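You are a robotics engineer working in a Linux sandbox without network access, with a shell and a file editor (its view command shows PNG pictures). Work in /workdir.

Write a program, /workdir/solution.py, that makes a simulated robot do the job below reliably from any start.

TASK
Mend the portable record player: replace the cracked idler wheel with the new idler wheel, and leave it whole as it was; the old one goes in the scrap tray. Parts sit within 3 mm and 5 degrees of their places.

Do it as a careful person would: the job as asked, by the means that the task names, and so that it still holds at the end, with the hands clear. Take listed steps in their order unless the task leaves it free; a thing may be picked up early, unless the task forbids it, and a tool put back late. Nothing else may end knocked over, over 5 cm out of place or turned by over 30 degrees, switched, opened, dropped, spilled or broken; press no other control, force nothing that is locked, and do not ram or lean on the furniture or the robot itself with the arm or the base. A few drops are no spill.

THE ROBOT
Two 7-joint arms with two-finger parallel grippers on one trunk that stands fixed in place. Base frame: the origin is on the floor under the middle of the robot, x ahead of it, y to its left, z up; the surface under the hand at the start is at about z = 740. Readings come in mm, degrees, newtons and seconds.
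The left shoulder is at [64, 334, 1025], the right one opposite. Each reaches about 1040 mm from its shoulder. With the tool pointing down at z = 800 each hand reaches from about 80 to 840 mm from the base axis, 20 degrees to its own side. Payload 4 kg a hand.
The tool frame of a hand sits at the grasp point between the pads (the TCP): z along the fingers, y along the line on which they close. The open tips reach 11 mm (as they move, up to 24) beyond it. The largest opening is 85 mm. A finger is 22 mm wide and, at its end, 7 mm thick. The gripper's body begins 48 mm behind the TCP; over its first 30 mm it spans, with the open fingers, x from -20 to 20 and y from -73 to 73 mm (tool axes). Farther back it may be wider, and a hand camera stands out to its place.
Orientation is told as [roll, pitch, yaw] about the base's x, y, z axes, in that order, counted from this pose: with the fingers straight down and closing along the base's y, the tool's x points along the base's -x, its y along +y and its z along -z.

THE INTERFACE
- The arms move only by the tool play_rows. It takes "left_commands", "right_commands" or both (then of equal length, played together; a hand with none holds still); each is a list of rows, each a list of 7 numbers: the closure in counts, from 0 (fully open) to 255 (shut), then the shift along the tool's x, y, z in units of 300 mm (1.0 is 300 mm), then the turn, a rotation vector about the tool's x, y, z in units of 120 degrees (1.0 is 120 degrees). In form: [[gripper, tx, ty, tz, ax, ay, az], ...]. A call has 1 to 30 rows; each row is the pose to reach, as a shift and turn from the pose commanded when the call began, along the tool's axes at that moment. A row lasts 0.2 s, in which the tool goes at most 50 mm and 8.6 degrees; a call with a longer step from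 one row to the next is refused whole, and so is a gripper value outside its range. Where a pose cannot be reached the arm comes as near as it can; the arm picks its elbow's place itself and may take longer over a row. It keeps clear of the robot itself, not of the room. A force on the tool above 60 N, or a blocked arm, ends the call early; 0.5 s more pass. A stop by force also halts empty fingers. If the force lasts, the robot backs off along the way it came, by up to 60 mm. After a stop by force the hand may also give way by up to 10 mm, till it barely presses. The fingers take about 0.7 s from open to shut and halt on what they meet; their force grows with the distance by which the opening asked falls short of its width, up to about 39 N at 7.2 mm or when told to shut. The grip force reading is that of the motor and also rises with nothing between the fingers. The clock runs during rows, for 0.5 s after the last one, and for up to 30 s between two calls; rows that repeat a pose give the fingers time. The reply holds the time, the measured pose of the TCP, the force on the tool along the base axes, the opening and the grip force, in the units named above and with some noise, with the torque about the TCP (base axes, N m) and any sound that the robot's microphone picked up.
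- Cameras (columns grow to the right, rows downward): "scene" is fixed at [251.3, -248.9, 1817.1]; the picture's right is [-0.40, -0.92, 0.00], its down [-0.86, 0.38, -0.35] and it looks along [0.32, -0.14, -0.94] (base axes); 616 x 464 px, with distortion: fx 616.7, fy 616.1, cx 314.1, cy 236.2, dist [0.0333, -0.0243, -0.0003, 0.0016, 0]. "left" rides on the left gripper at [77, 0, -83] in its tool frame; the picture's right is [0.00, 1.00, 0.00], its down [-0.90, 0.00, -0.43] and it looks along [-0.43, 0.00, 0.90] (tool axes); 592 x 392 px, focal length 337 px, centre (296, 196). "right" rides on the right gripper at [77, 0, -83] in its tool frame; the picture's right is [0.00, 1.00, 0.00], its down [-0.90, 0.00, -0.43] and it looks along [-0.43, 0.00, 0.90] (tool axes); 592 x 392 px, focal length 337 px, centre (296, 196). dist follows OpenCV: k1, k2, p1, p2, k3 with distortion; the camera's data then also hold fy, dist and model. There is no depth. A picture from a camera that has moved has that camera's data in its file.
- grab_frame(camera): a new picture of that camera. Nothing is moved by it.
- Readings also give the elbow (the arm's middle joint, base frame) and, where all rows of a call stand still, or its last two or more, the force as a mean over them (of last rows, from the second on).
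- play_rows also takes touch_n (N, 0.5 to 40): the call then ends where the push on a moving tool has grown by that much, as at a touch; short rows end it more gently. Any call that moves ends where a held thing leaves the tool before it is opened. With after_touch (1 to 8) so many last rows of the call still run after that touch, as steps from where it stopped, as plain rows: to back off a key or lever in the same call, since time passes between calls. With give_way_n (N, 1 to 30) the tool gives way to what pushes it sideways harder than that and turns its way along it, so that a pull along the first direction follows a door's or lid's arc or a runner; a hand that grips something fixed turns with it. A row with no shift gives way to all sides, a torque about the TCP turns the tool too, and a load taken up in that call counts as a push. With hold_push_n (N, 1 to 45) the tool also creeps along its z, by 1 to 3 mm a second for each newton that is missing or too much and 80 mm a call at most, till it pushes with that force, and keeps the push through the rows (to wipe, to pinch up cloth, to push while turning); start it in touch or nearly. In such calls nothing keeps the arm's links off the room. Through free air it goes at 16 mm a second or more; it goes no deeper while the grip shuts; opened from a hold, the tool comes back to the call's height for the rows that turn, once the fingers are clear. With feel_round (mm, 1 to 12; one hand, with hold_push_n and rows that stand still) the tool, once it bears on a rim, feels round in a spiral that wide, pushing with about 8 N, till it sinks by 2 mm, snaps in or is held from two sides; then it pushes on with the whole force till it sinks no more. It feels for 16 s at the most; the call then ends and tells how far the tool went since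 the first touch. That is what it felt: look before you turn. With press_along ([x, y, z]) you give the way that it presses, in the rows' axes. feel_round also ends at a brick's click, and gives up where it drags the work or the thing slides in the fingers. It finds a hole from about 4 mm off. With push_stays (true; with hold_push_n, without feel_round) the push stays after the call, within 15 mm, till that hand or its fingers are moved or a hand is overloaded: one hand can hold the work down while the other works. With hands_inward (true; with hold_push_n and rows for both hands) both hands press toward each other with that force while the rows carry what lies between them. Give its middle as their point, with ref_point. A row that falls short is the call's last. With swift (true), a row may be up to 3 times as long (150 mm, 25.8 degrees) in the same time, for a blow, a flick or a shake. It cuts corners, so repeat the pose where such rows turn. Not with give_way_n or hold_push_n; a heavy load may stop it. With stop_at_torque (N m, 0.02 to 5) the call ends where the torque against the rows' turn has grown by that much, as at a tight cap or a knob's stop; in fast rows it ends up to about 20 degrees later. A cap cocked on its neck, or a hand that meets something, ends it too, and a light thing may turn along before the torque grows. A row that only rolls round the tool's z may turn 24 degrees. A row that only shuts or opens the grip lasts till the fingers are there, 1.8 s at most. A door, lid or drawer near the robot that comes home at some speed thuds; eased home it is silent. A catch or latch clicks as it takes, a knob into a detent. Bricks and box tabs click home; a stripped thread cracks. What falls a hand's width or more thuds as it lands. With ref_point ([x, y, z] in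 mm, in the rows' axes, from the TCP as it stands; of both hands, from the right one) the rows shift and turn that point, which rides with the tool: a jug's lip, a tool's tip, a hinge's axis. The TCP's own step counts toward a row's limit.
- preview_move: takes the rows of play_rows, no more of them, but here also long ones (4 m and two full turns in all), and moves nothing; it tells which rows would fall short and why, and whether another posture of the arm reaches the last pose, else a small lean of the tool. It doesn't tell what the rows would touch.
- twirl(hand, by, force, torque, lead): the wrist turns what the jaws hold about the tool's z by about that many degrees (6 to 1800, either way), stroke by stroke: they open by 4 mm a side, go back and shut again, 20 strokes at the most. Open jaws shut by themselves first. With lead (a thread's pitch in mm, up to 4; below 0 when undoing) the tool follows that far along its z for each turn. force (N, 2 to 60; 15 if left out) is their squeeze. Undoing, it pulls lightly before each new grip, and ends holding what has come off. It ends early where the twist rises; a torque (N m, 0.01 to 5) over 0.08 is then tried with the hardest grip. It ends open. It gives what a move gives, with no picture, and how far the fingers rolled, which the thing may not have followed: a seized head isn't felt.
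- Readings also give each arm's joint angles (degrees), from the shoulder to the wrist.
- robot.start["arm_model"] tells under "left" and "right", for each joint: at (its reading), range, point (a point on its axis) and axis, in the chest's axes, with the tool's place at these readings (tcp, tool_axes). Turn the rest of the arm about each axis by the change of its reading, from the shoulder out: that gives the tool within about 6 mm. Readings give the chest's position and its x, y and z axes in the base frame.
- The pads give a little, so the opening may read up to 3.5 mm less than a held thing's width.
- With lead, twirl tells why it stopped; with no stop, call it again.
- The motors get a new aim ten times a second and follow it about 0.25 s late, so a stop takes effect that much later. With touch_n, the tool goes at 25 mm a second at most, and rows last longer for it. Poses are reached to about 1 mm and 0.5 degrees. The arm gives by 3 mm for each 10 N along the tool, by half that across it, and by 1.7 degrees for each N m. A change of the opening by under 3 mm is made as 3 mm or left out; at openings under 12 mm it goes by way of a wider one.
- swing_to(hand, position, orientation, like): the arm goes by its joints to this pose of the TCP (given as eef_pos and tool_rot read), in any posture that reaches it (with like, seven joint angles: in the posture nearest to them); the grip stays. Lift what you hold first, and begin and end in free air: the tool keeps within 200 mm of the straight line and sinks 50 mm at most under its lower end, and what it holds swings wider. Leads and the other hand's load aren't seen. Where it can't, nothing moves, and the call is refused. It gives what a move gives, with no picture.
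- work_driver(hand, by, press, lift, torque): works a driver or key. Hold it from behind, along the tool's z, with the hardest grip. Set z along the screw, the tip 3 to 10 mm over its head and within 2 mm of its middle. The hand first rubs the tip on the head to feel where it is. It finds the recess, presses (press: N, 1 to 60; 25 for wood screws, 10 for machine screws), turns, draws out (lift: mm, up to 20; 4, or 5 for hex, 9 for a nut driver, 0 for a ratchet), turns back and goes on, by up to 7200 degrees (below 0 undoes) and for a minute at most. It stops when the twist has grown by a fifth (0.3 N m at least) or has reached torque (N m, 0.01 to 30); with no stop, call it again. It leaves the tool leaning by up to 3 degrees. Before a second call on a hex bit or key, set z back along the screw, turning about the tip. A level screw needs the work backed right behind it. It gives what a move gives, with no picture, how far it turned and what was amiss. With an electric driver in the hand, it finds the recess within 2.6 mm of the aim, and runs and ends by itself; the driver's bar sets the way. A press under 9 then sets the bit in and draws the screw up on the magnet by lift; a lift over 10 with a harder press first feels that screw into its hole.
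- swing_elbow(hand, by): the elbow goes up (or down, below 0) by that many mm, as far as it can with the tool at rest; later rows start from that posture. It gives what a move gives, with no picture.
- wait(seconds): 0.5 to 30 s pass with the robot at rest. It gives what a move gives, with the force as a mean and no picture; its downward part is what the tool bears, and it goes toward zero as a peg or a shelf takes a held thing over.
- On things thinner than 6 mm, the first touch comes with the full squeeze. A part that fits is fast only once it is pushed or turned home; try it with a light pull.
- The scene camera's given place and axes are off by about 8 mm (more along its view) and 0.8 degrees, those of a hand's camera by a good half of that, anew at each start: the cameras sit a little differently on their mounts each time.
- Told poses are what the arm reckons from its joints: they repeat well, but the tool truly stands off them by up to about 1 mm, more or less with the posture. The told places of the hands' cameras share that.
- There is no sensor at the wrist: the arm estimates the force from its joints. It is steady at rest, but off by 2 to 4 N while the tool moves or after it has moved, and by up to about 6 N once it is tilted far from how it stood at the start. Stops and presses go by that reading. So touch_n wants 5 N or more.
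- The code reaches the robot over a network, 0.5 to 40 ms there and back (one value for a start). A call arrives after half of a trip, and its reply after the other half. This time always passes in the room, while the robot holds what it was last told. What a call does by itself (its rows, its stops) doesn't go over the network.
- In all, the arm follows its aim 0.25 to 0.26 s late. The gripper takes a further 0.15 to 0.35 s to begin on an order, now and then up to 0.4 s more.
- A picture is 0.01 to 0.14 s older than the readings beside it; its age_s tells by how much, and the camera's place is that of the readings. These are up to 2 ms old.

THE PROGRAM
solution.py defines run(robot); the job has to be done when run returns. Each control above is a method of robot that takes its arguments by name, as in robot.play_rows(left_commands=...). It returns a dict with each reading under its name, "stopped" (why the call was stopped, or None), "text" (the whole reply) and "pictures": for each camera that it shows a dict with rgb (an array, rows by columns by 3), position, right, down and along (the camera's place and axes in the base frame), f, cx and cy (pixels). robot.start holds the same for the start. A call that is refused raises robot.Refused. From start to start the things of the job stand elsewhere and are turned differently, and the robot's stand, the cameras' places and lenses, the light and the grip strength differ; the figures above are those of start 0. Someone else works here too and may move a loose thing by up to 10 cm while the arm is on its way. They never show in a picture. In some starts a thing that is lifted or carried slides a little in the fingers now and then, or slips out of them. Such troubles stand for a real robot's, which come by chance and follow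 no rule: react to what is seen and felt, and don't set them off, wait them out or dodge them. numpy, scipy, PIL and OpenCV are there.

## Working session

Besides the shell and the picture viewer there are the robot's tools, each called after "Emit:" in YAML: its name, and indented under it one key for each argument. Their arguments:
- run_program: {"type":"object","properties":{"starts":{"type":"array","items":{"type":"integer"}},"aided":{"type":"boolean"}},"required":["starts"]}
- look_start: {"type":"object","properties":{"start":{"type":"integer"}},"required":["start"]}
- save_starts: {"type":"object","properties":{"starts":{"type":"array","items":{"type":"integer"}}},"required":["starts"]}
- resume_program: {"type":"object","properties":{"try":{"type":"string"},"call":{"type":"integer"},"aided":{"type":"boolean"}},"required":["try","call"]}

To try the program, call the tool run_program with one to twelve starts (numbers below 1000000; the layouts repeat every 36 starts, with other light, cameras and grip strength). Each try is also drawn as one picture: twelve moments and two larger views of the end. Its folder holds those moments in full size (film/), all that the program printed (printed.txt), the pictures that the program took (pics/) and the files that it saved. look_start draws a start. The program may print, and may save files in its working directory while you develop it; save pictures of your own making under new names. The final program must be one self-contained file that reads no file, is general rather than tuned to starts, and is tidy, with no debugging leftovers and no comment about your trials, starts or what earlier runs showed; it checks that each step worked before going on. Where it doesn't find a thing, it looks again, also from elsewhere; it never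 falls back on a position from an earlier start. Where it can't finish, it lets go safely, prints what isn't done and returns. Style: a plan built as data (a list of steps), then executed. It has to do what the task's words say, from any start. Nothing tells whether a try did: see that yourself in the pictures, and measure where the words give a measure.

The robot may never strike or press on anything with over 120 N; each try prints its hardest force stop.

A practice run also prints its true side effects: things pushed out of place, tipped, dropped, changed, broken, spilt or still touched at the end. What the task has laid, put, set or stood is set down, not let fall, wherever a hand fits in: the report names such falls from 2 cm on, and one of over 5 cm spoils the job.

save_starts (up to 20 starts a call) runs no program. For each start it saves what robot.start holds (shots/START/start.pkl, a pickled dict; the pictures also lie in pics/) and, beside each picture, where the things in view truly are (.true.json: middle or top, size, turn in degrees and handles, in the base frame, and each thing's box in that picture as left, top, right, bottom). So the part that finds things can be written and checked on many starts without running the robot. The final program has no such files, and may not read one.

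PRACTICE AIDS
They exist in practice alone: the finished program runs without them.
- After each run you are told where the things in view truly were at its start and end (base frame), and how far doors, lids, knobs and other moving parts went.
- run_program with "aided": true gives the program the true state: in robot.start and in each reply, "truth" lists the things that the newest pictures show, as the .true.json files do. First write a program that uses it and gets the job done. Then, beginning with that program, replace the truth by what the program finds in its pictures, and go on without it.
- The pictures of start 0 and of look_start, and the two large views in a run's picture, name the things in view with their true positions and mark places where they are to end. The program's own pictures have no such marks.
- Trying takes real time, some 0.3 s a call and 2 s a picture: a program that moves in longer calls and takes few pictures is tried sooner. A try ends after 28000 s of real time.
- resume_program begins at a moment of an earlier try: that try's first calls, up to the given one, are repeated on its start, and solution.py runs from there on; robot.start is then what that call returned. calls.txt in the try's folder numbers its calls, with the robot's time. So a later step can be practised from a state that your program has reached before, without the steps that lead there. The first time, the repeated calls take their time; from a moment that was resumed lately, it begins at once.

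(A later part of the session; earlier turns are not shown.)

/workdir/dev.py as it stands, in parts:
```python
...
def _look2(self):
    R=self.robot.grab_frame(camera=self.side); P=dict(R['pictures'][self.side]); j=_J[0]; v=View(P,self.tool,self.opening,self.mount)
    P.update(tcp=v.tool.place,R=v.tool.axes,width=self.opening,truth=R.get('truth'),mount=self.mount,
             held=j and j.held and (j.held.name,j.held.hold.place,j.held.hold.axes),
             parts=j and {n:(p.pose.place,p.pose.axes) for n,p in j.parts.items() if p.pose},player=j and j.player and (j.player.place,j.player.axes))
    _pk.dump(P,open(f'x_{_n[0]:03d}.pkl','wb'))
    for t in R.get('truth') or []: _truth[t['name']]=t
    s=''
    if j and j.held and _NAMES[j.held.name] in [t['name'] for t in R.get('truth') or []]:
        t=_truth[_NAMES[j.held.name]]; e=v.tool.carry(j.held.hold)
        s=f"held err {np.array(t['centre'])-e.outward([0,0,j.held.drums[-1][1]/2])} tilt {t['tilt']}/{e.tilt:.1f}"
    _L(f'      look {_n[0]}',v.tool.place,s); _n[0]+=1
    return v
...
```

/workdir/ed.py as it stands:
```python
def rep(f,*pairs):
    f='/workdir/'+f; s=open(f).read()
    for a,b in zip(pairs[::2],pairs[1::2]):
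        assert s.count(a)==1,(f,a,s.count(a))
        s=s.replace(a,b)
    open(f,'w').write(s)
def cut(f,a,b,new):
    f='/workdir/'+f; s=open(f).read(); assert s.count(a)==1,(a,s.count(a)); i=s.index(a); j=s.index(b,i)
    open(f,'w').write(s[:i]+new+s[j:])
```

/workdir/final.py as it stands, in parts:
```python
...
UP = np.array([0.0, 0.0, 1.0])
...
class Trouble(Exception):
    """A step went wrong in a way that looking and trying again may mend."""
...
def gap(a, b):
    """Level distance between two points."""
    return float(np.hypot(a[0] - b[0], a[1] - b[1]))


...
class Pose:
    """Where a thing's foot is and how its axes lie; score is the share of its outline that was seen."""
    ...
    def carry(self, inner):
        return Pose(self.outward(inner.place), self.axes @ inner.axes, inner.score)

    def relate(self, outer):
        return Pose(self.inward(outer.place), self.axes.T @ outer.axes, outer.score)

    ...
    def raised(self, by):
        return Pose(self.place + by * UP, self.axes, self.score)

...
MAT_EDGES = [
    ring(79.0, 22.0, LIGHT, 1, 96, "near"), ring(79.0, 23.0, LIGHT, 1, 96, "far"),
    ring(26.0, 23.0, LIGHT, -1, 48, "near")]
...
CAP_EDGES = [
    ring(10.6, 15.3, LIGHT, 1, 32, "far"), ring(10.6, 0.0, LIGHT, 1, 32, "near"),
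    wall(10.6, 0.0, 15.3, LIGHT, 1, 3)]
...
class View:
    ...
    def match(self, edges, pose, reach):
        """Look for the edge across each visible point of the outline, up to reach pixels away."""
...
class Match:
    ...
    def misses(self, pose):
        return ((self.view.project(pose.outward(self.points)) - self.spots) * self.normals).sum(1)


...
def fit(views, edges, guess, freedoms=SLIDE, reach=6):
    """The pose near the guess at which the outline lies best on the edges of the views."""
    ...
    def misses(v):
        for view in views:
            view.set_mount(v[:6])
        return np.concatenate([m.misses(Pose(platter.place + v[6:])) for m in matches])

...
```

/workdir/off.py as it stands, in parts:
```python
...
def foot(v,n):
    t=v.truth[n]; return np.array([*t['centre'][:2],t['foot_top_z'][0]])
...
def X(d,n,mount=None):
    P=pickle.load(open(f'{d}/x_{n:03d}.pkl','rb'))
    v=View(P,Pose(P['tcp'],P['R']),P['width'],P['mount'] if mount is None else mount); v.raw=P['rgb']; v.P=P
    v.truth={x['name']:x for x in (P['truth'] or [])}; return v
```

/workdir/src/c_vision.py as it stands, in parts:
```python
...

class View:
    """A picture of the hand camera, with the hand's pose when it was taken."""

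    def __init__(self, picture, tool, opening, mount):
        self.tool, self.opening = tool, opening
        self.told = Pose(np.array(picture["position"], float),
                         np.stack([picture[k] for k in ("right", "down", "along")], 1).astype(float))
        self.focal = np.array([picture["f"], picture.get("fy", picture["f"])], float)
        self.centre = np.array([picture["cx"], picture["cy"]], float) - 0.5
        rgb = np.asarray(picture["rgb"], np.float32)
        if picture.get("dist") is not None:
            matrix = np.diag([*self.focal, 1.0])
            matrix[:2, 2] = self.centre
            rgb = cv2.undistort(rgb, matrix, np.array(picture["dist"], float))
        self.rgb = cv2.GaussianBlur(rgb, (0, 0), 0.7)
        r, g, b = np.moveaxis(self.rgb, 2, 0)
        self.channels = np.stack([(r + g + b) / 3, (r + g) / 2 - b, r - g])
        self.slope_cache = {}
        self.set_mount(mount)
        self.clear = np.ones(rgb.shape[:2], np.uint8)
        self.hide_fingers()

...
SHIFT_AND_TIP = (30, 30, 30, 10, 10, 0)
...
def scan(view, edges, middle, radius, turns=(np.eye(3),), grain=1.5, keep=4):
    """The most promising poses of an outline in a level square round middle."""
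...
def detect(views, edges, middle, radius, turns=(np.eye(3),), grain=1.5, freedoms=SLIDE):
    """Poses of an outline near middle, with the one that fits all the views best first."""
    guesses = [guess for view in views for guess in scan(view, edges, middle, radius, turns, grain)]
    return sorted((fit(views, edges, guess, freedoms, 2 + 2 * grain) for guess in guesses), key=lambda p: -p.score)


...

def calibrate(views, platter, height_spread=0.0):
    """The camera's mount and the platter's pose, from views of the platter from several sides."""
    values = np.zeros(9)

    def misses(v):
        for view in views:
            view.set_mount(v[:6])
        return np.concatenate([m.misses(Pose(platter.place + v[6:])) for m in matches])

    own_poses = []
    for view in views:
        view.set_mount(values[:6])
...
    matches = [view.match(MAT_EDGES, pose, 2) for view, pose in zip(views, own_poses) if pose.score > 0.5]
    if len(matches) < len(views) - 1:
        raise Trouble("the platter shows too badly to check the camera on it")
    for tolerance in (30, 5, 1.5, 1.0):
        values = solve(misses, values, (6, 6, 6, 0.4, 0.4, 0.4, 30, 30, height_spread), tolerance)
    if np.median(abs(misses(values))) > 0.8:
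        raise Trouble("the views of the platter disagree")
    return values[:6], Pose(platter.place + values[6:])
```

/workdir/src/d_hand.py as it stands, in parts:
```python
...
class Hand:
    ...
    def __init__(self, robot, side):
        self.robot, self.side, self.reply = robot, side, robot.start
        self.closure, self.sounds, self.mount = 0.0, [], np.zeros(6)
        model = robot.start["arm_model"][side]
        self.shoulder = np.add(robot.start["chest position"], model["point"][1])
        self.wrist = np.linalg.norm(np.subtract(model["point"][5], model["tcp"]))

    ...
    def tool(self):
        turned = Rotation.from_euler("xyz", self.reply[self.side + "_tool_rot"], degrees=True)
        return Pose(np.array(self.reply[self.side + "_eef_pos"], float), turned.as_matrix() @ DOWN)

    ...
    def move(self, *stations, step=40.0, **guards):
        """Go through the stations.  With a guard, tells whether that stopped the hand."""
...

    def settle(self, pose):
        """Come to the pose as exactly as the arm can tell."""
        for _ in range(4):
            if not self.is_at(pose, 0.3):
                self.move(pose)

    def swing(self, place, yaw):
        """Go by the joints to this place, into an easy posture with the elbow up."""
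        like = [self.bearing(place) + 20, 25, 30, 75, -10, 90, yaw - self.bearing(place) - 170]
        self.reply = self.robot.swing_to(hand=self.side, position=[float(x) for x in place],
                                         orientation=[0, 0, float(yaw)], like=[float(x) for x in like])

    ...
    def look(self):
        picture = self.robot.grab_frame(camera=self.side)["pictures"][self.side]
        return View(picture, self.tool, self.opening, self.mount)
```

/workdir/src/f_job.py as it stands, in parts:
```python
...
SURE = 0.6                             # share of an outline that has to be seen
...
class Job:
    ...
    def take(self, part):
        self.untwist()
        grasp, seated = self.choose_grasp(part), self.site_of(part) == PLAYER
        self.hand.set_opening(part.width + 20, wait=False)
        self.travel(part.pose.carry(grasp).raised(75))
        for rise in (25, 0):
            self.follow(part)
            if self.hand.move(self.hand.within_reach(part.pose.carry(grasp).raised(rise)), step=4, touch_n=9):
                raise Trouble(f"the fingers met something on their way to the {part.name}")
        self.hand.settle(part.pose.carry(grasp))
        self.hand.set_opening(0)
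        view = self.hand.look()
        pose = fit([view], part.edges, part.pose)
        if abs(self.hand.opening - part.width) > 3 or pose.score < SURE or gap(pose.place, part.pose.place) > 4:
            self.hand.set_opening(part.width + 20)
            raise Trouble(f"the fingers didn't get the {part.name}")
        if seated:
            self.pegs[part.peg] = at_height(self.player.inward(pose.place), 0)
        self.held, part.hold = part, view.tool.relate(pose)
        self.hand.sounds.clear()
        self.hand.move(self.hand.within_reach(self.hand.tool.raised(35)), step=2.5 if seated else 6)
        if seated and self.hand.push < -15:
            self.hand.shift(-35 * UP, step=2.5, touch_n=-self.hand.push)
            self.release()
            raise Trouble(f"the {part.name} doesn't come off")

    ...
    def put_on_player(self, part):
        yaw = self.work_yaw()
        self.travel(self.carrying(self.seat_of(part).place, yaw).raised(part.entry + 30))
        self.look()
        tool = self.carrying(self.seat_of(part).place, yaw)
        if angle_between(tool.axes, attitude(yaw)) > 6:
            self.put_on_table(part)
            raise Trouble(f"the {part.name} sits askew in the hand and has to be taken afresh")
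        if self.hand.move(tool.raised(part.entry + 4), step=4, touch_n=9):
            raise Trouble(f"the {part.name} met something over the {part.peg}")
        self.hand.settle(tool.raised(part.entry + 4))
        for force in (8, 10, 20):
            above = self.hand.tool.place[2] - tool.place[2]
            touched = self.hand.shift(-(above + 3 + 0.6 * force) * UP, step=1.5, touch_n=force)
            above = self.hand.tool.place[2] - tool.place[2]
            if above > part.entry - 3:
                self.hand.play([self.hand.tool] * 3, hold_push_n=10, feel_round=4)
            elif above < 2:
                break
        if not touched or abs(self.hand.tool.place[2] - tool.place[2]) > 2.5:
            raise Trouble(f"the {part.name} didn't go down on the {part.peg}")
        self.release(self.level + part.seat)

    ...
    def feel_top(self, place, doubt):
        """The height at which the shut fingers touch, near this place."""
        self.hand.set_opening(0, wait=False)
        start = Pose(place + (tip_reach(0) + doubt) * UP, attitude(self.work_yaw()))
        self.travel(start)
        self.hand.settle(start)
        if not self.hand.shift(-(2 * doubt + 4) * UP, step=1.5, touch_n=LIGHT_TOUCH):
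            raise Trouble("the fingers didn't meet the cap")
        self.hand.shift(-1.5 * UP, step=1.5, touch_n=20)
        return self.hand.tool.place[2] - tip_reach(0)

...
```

View /tmp/b.png

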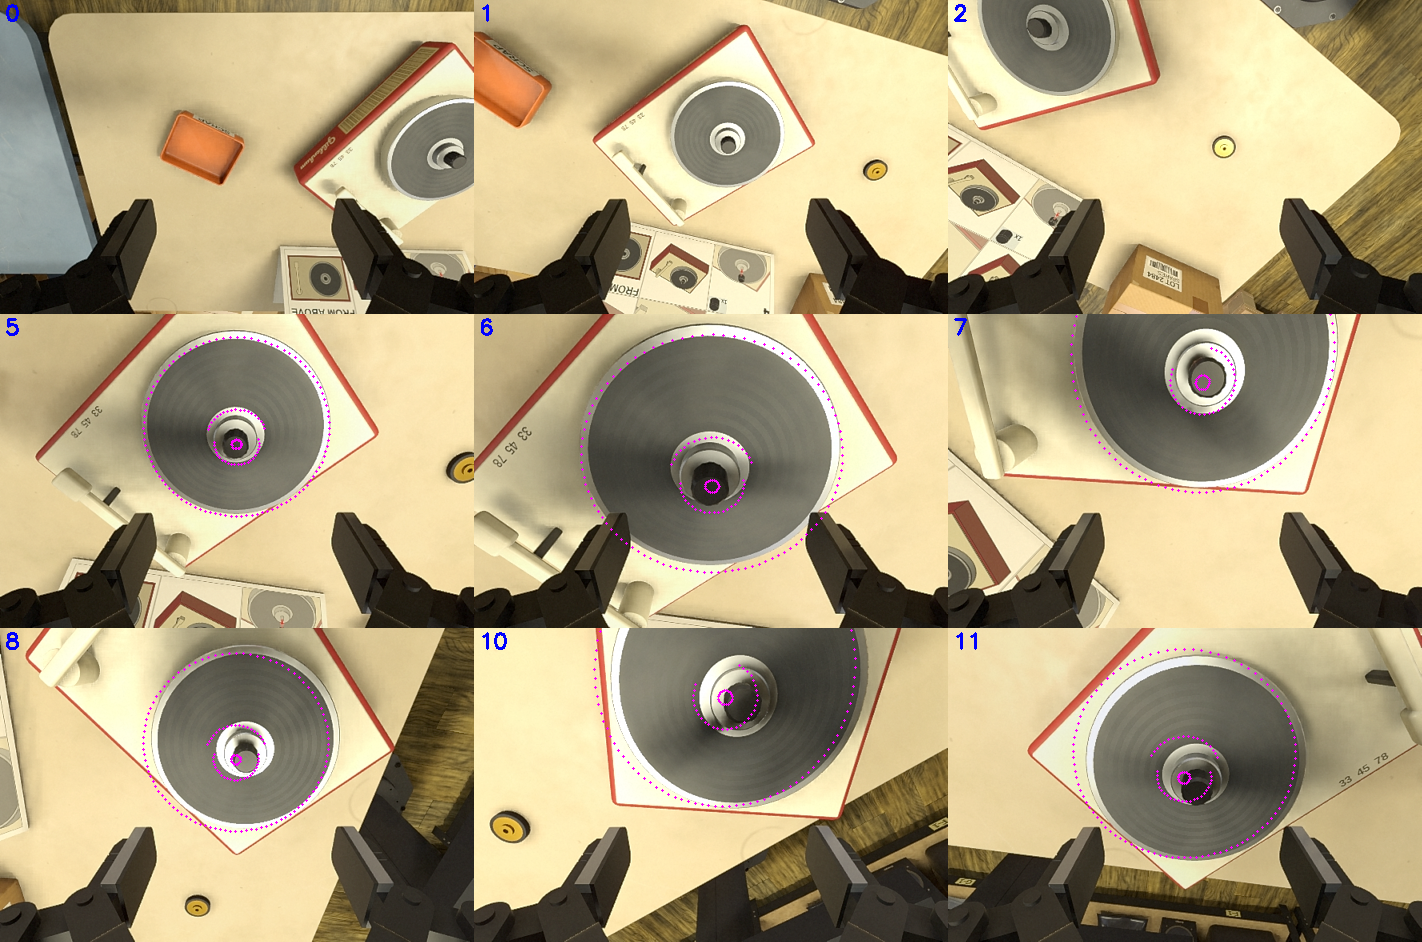

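```bash
cd /workdir; grep -A250 -m1 "> bring old" runs/011_start2/log.txt | cut -c1-135 | grep -v "check_hold\|untwist" | sed 's/J \[.*//' | head -150; cat > t9.py <<'E'
from off import *
for d,n in (('runs/011_start14',14),('runs/011_start2',14)):
    v=X(d,n); p=Pose(*v.P['parts']['cap']); q=fit([v],CAP_EDGES,p); m=v.match(CAP_EDGES,q,2); print(v.opening,q.place-p.place,q.score,m.visible,m.total,m.misses(q))
E
python3 t9.py
```

```text
  > bring old wheel tray
  > take old wheel
      play 180.7 17  [ 535.4 -444.9  916.9] 64 w 64.0 F [-0.9, 1.1, -0.1] 
  > follow old wheel
      look 25 [ 535.4 -444.9  916.9] 
     old wheel [ 536.4 -443.9  819.5] 0.99  [537.0, -444.0, 825.0]
      play 183.9 13 {'touch_n': 9} [ 536.5 -443.7  867.9] 65 w 64.0 F [-1.8, 0.6, 0.1] 
  > follow old wheel
      look 26 [ 536.5 -443.7  867.9] 
     old wheel [ 536.8 -443.9  819.5] 0.99  [537.0, -444.0, 825.0]
      play 185.9 7 {'touch_n': 9} [ 537.1 -444.2  843. ] 64 w 64.0 F [-1.5, 0.4, -0.7] 
      play 187.0 3  [ 536.6 -443.7  843.3] 65 w 64.0 F [-1.5, 0.8, 0.3] 
      play 188.2 3  [ 536.6 -443.8  843.1] 65 w 64.0 F [-1.5, 0.1, 0.4] 
      play 190.2 2  [ 536.6 -443.9  843.2] 65 w 43.0 F [-1.6, -0.3, 0.4] 
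      look 27 [ 536.6 -443.9  843.2] 
      play 194.2 17  [ 536.6 -444.   878.1] 65 w 43.0 F [-2.0, 0.0, 1.3] 
     hold [ 0.2  0.1 23.7] 0.97
  > put_in_tray old wheel
      play 199.1 22  [ 568.5 -794.3  877.9] 20 w 43.0 F [-2.3, -1.4, -1.7] 
      look 28 [ 568.5 -794.3  877.9] held err [ 0.7  0.2 -0.7] tilt 0/0.1
  slid old wheel [-0.1 -0.8  0.7] 0.4
  > tray_in [ 572.1 -796.7  740. ] 12
     (array([ 571.1, -797.9,  740. ]), 76, np.float64(0.74))
      play 203.1 17 {'touch_n': 9} [ 571.3 -797.8  812.4] 20 w 43.0 F [-1.6, -0.8, 0.7] 
      look 29 [ 571.3 -797.8  812.4] held err [-0.5  0.5  0.5] tilt 0/0.4
  > tray_in [ 571.1 -797.9  740. ] 12
     (array([ 571., -798.,  740.]), 76, np.float64(0.65))
      play 205.6 9 {'touch_n': 9} [ 571.2 -798.1  779.2] 20 w 43.0 F [-1.1, 1.0, -1.2] 
      play 208.5 15 {'touch_n': 6.0} [ 571.5 -798.8  768.3] 20 w 43.0 F [-1.6, -2.7, 0.8] 
  > release 744.0
      play 209.8 2  [ 571.6 -798.8  768.2] 20 w 53.2 F [-1.4, -2.7, 0.7] 
      play 212.0 8  [ 571.4 -798.7  808.4] 20 w 53.2 F [-1.8, 0.0, -1.9] 
  > follow old wheel
      look 30 [ 571.4 -798.7  808.4] 
     old wheel [ 571.5 -799.   744. ] 0.87  [572.0, -799.0, 750.0]
  > bring new wheel player
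  > take new wheel
      play 218.4 29  [ 676.6 -185.6  836.2] 68 w 63.3 F [0.1, -0.8, -1.9] 
  > follow new wheel
      look 31 [ 676.6 -185.6  836.2] 
     new wheel [ 678.9 -186.6  740. ] 1.0  [679.0, -187.0, 746.0]
      play 221.4 12 {'touch_n': 9} [ 679.  -187.   788.1] 68 w 63.3 F [-1.4, 1.1, -0.4] 
  > follow new wheel
      look 32 [ 679.  -187.   788.1] 
     new wheel [ 679.1 -186.6  740. ] 1.0  [679.0, -187.0, 746.0]
      play 223.4 7 {'touch_n': 9} [ 679.8 -186.6  764.1] 68 w 63.3 F [-0.4, 0.5, 1.5] 
      play 224.6 3  [ 679.1 -186.5  764.5] 68 w 63.3 F [0.2, 0.4, 0.9] 
      play 225.7 3  [ 679.1 -186.3  763.2] 68 w 63.3 F [-0.5, 0.2, 0.1] 
      play 226.8 3  [ 679.2 -186.3  763.4] 68 w 63.3 F [-0.4, 0.2, 0.0] 
      play 227.9 3  [ 679.1 -187.4  763.3] 68 w 63.3 F [0.3, 1.6, -0.5] 
      play 230.0 2  [ 679.1 -187.3  763.5] 68 w 44.1 F [-1.2, 0.4, 0.4] 
      look 33 [ 679.1 -187.3  763.5] 
      play 232.2 8  [ 678.7 -187.1  799.1] 68 w 44.1 F [-0.7, -1.5, 0.1] 
     hold [-1.2  0.2 23.5] 1.0
  > put_on_player new wheel
      play 238.1 27  [ 536.4 -445.3  886. ] 65 w 44.1 F [-0.2, 0.2, -0.5] 
      look 34 [ 536.4 -445.3  886. ] held err [ 0.3 -0.8  0. ] tilt 1/0.3
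      play 240.1 7 {'touch_n': 9} [ 536.2 -444.8  860.1] 65 w 44.1 F [-2.0, 0.4, 0.7] 
      play 241.2 3  [ 536.  -444.8  859.8] 65 w 44.1 F [-2.1, 0.6, 0.5] 
      play 242.3 3  [ 536.2 -445.2  860.4] 64 w 44.1 F [-2.3, 1.9, 0.4] 
      play 243.4 3  [ 536.4 -445.2  859.6] 65 w 44.1 F [-1.0, -0.9, -0.6] 
      play 244.6 3  [ 536.1 -445.2  860.7] 65 w 44.1 F [-1.2, 0.3, -0.2] 
      play 248.4 18 {'touch_n': 8} [ 536.6 -445.   842.4] 65 w 44.1 F [-1.0, -1.4, 1.6] 
  > release 819.5
      play 249.7 2  [ 536.3 -445.4  842.4] 65 w 53.5 F [-1.0, -1.3, 0.2] 
      play 251.8 8  [ 536.2 -445.4  882.8] 65 w 53.5 F [-0.2, -0.8, -0.7] 
  > follow new wheel
      look 35 [ 536.2 -445.4  882.8] 
     new wheel [ 536.6 -444.5  819.5] 0.98  [537.0, -444.0, 825.0]
  > bring platter player
  > take platter
      play 255.9 17  [ 492.4 -115.6  862.5] 61 w 56.7 F [-1.1, -0.7, -1.4] 
  > follow platter
      look 36 [ 492.4 -115.6  862.5] 
     platter [ 491.9 -115.9  740. ] 0.97  [492.0, -116.0, 757.0]
      play 259.1 13 {'touch_n': 9} [ 492.1 -116.2  812.1] 62 w 56.7 F [-0.6, 0.7, -0.3] 
  > follow platter
      look 37 [ 492.1 -116.2  812.1] 
     platter [ 492.2 -115.7  740. ] 0.99  [492.0, -116.0, 757.0]
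      play 261.1 7 {'touch_n': 9} [ 492.1 -115.2  786.8] 61 w 56.7 F [-1.8, 0.0, -0.5] 
      play 262.2 3  [ 491.9 -116.3  786.6] 61 w 56.7 F [-1.2, 0.2, 0.3] 
      play 263.4 3  [ 492.4 -115.   787. ] 62 w 56.7 F [-2.7, -0.9, -1.5] 
      play 264.5 3  [ 492.4 -115.9  787. ] 61 w 56.7 F [-1.8, -0.2, -0.2] 
      play 265.6 3  [ 492.3 -115.9  787. ] 61 w 56.7 F [-1.1, 0.4, 0.4] 
      play 267.1 2  [ 492.2 -115.9  787. ] 61 w 37.1 F [-1.2, 0.3, 1.1] 
      look 38 [ 492.2 -115.9  787. ] 
      play 269.3 8  [ 492.2 -115.8  822.3] 61 w 37.1 F [-1.6, -0.1, -4.0] 
     hold [-0.1 -0.  47. ] 0.98
  > put_on_player platter
      play 274.8 25  [ 584.4 -416.3  923.3] 65 w 37.1 F [-0.6, 0.1, -2.7] 
      look 39 [ 584.4 -416.3  923.3] held err [ 0.4  0.2 -0.3] tilt 0/0.1
      play 276.8 7 {'touch_n': 9} [ 585.3 -415.6  897.3] 65 w 37.1 F [-0.4, 0.1, -4.0] 
      play 277.9 3  [ 585.6 -415.7  898.4] 65 w 37.1 F [-1.4, 0.9, -3.3] 
      play 279.0 3  [ 585.5 -416.5  897.2] 65 w 37.1 F [-2.5, 0.7, -1.8] 
      play 280.2 3  [ 585.  -415.8  898.4] 65 w 37.1 F [-2.5, 0.2, -3.8] 
      play 281.3 3  [ 584.9 -415.8  897.3] 65 w 37.1 F [-2.1, -0.1, -3.1] 
      play 287.2 27 {'touch_n': 8} [ 585.3 -416.   865.1] 65 w 37.1 F [-0.6, -0.6, -4.0] 
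  > release 818.0
      play 288.6 2  [ 585.3 -415.9  865.2] 65 w 46.9 F [-0.3, -0.5, -1.4] 
      play 290.7 8  [ 585.6 -415.5  904.9] 65 w 46.9 F [0.0, -0.5, -1.2] 
  > follow platter
      look 40 [ 585.6 -415.5  904.9] 
     platter [ 585.2 -415.6  818. ] 0.96  [585.0, -415.0, 835.0]
  > bring cap player
  > take cap
      play 294.8 17  [ 436.6 -693.4  841.8] 61 w 40.9 F [-1.5, 2.1, -1.7] 
  > follow cap
      look 41 [ 436.6 -693.4  841.8] 
     cap [ 436.1 -691.8  740. ] 1.0  [436.0, -692.0, 748.0]
      play 297.9 13 {'touch_n': 9} [ 436.6 -691.9  791.2] 60 w 40.9 F [-0.7, -0.5, 1.5] 
  > follow cap
      look 42 [ 436.6 -691.9  791.2] 
     cap [ 436.2 -692.   740. ] 1.0  [436.0, -692.0, 748.0]
      play 299.9 7 {'touch_n': 9} [ 436.2 -691.7  767.2] 60 w 40.9 F [-1.8, 2.0, 2.3] 
      play 301.1 3  [ 436.1 -691.6  767.2] 60 w 40.9 F [-1.9, 2.1, 2.3] 
      play 302.2 3  [ 436.3 -692.7  766.6] 60 w 40.9 F [0.1, 1.4, 0.7] 
      play 303.3 3  [ 436.3 -691.4  766.6] 60 w 40.9 F [-0.3, 0.0, 0.7] 
      play 304.4 3  [ 436.2 -691.7  767.4] 60 w 40.9 F [-0.1, -0.5, 0.1] 
      play 306.0 2  [ 436.2 -691.7  767.4] 60 w 21.7 F [0.0, -0.6, 0.0] 
      look 43 [ 436.2 -691.7  767.4] 
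      play 308.1 8  [ 436.1 -692.3  802.4] 60 w 21.7 F [-1.6, -0.5, -1.5] 
     hold [ 0.3 -0.2 27.4] 1.0
  > put_on_player cap
      play 314.1 27  [ 587.2 -415.9  920. ] 64 w 21.7 F [0.2, -0.5, -1.0] 
      look 44 [ 587.2 -415.9  920. ] held err [-0.2  0.3 -0.1] tilt 0/0.4
      play 316.0 7 {'touch_n': 9} [ 585.2 -415.1  896. ] 65 w 21.7 F [-3.2, 1.0, -0.7] 
      play 317.3 3  [ 584.9 -415.2  895. ] 65 w 21.7 F [-1.6, 1.1, -1.5] 
      play 318.4 3  [ 585.7 -416.2  895.8] 65 w 21.7 F [-1.1, 1.3, -2.0] 
      play 319.6 3  [ 585.8 -415.2  895.9] 65 w 21.7 F [-1.4, 2.0, -1.8] 
      play 320.7 3  [ 584.8 -415.2  894.9] 65 w 21.7 F [-0.2, 0.5, -1.3] 
      play 323.5 15 {'touch_n': 8} [ 585.6 -415.8  881.2] 65 w 21.7 F [0.0, 0.2, 0.9] 
  > release 853.0
      play 324.8 2  [ 584.7 -415.8  881.2] 65 w 31.5 F [-0.7, -0.4, -0.3] 
      play 327.0 8  [ 584.7 -414.9  921. ] 65 w 31.5 F [-0.9, -0.8, -0.5] 
  > follow cap
      look 45 [ 584.7 -414.9  921. ] 
     cap [ 585.7 -415.4  853. ] 0.87  [586.0, -416.0, 862.0]
  > press_cap_home
  > bring cap player
  > feel_top [ 585.7 -415.4  869.6] 8
      play 328.6 5  [ 585.6 -415.7  901.8] 65 w 0.0 F [0.3, -1.0, 0.5] 
      play 329.7 3  [ 585.6 -415.7  902. ] 64 w 0.0 F [0.5, -0.6, 0.0] 
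      play 330.8 3  [ 585.6 -415.7  901.9] 65 w 0.0 F [0.3, -1.2, -0.8] 
      play 331.9 3  [ 586.  -414.6  900.7] 65 w 0.0 F [-0.5, -1.4, -0.8] 
      play 333.1 3  [ 586.1 -415.8  901.6] 65 w 0.0 F [-1.3, -0.9, -1.0] 
      play 335.3 14 {'touch_n': 6.0} [ 586.1 -415.7  894.9] 65 w 0.0 F [-0.9, 1.0, 0.3] 
      play 336.2 2 {'touch_n': 20} [ 586.4 -415.8  894.8] 65 w 0.0 F [-1.2, 1.0, 3.2] 
      play 337.3 3 {'touch_n': 20} [ 586.4 -415.8  894.7] 65 w 0.0 F [-0.9, 1.4, 6.1] 
      play 338.4 3 {'touch_n': 20} [ 586.6 -415.9  894.6] 65 w 0.0 F [-2.1, 1.8, 10.9] 
      play 339.6 3 {'touch_n': 20} [ 586.6 -415.9  894.5] 65 w 0.0 F [-3.5, 2.0, 15.7] 
21.6 [ 0.13 -0.    0.  ] 0.45454545454545453 22 38 [ 0.17 -0.28  0.09 -0.26 -0.37 -0.03  0.18  0.69  0.15  0.27  1.29]
21.7 [ 0.23 -0.07  0.  ] 0.5714285714285714 19 38 [ 0.1  -0.35 -0.22 -0.3  -0.42  0.31  0.14 -0.26  0.62 -0.52 -0.25]
```

```bash
cd /workdir; python3 - <<'E'
from ed import *
cut('src/d_hand.py','    def settle(','    def swing(','')
rep('src/d_hand.py','''        return View(picture, self.tool, self.opening, self.mount)
''','''        return View(picture, camera_pose(picture).carry(self.tool_from_camera), self.opening, self.mount)
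''','''        self.wrist = np''','''        self.tool_from_camera = camera_pose(robot.start["pictures"][side]).relate(self.tool)
        self.wrist = np''')
rep('src/c_vision.py','''        self.tool, self.opening = tool, opening
        self.told = Pose(np.array(picture["position"], float),
                         np.stack([picture[k] for k in ("right", "down", "along")], 1).astype(float))
''','''        self.tool, self.opening, self.told = tool, opening, camera_pose(picture)
''','class View:','''def camera_pose(picture):
    axes = np.stack([picture[k] for k in ("right", "down", "along")], 1)
    return Pose(np.array(picture["position"], float), Rotation.from_matrix(axes).as_matrix())


class View:''','''        rough = scan(view, MAT_EDGES, platter.place, 20, grain=4, keep=1)
        own_poses.append(fit([view], MAT_EDGES, (rough or [platter])[0], SHIFT_AND_TIP, 14))
''','''        found = [pose for rise in (-16, -8, 0, 8, 16)
                 for pose in detect([view], MAT_EDGES, platter.place + rise * UP, 26, grain=3, freedoms=SHIFT_AND_TIP)]
        own_poses.append(max(found, key=lambda pose: pose.score, default=Pose(platter.place)))
''','def calibrate(views, platter, height_spread=0.0):','def calibrate(views, platter):','30, 30, height_spread)','30, 30, 0)')
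rep('src/f_job.py','''        self.hand.settle(part.pose.carry(grasp))
''','','''        if abs(self.hand.opening - part.width) > 3 or pose.score < SURE or gap(pose.place, part.pose.place) > 4:
''','''        if pose.score < SURE:
            pose = part.pose
        if abs(self.hand.opening - part.width) > 3 or gap(pose.place, part.pose.place) > 4:
''','''        if self.hand.move(tool.raised(part.entry + 4), step=4, touch_n=9):
            raise Trouble(f"the {part.name} met something over the {part.peg}")
        self.hand.settle(tool.raised(part.entry + 4))
''','''        for rise, step in ((12, 4), (3, 1.5)):
            if self.hand.move(tool.raised(part.entry + rise), step=step, touch_n=9):
                raise Trouble(f"the {part.name} met something over the {part.peg}")
''','''        self.hand.settle(start)
''','')
rep('dev.py',"v=View(P,self.tool,self.opening,self.mount)","v=View(P,camera_pose(P).carry(self.tool_from_camera),self.opening,self.mount)")
E
./mk.sh; cat > t10.py <<'E'
from off import *
for d in ('runs/011_start4','runs/011_start14','runs/011_start2'):
    vs=[X(d,n,np.zeros(6)) for n in range(5,12)]; t=time.time(); g=foot(vs[0],'silver platter')
    m,p=calibrate(vs,Pose(g+[5,-7,0])); print(m,p.place-g,time.time()-t,[round(fit([v],MAT_EDGES,p).score,2) for v in vs]); print(np.array([fit([v],MAT_EDGES,p).place-p.place for v in vs])[:,:2].T)
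print(vs[0].P['position'],vs[0].P['right'])
E
python3 t10.py
```

```text
1118 final.py
[ -2.1    2.47 -13.14   0.35  -0.47   0.29] [ 0.46 -1.39  0.  ] 1.0800824165344238 [np.float64(1.0), np.float64(0.97), np.float64(1.0), np.float64(1.0), np.float64(0.98), np.float64(1.0), np.float64(1.0)]
[[-0.1   0.06 -0.16 -0.11  0.11  0.14 -0.12]
 [-0.02  0.12 -0.35  0.04  0.   -0.18  0.03]]
[-0.72 -0.95 -4.72 -0.29 -0.22 -0.44] [-0.24  0.78  0.  ] 1.2199039459228516 [np.float64(1.0), np.float64(0.99), np.float64(1.0), np.float64(1.0), np.float64(1.0), np.float64(1.0), np.float64(1.0)]
[[-0.06  0.03 -0.08  0.04  0.04  0.07 -0.14]
 [-0.04  0.04 -0.08 -0.08  0.04 -0.03 -0.05]]
[-0.18  3.48 -9.11  0.39 -0.38  0.16] [-0.57  0.    0.  ] 1.1583542823791504 [np.float64(1.0), np.float64(0.98), np.float64(1.0), np.float64(1.0), np.float64(0.98), np.float64(1.0), np.float64(1.0)]
[[-0.08 -0.07 -0.05  0.33 -0.02  0.08 -0.01]
 [ 0.2  -0.14  0.01  0.15  0.1   0.01 -0.28]]
[ 510.1 -421.6 1063.4] [-0.11  0.99 -0.  ]
```

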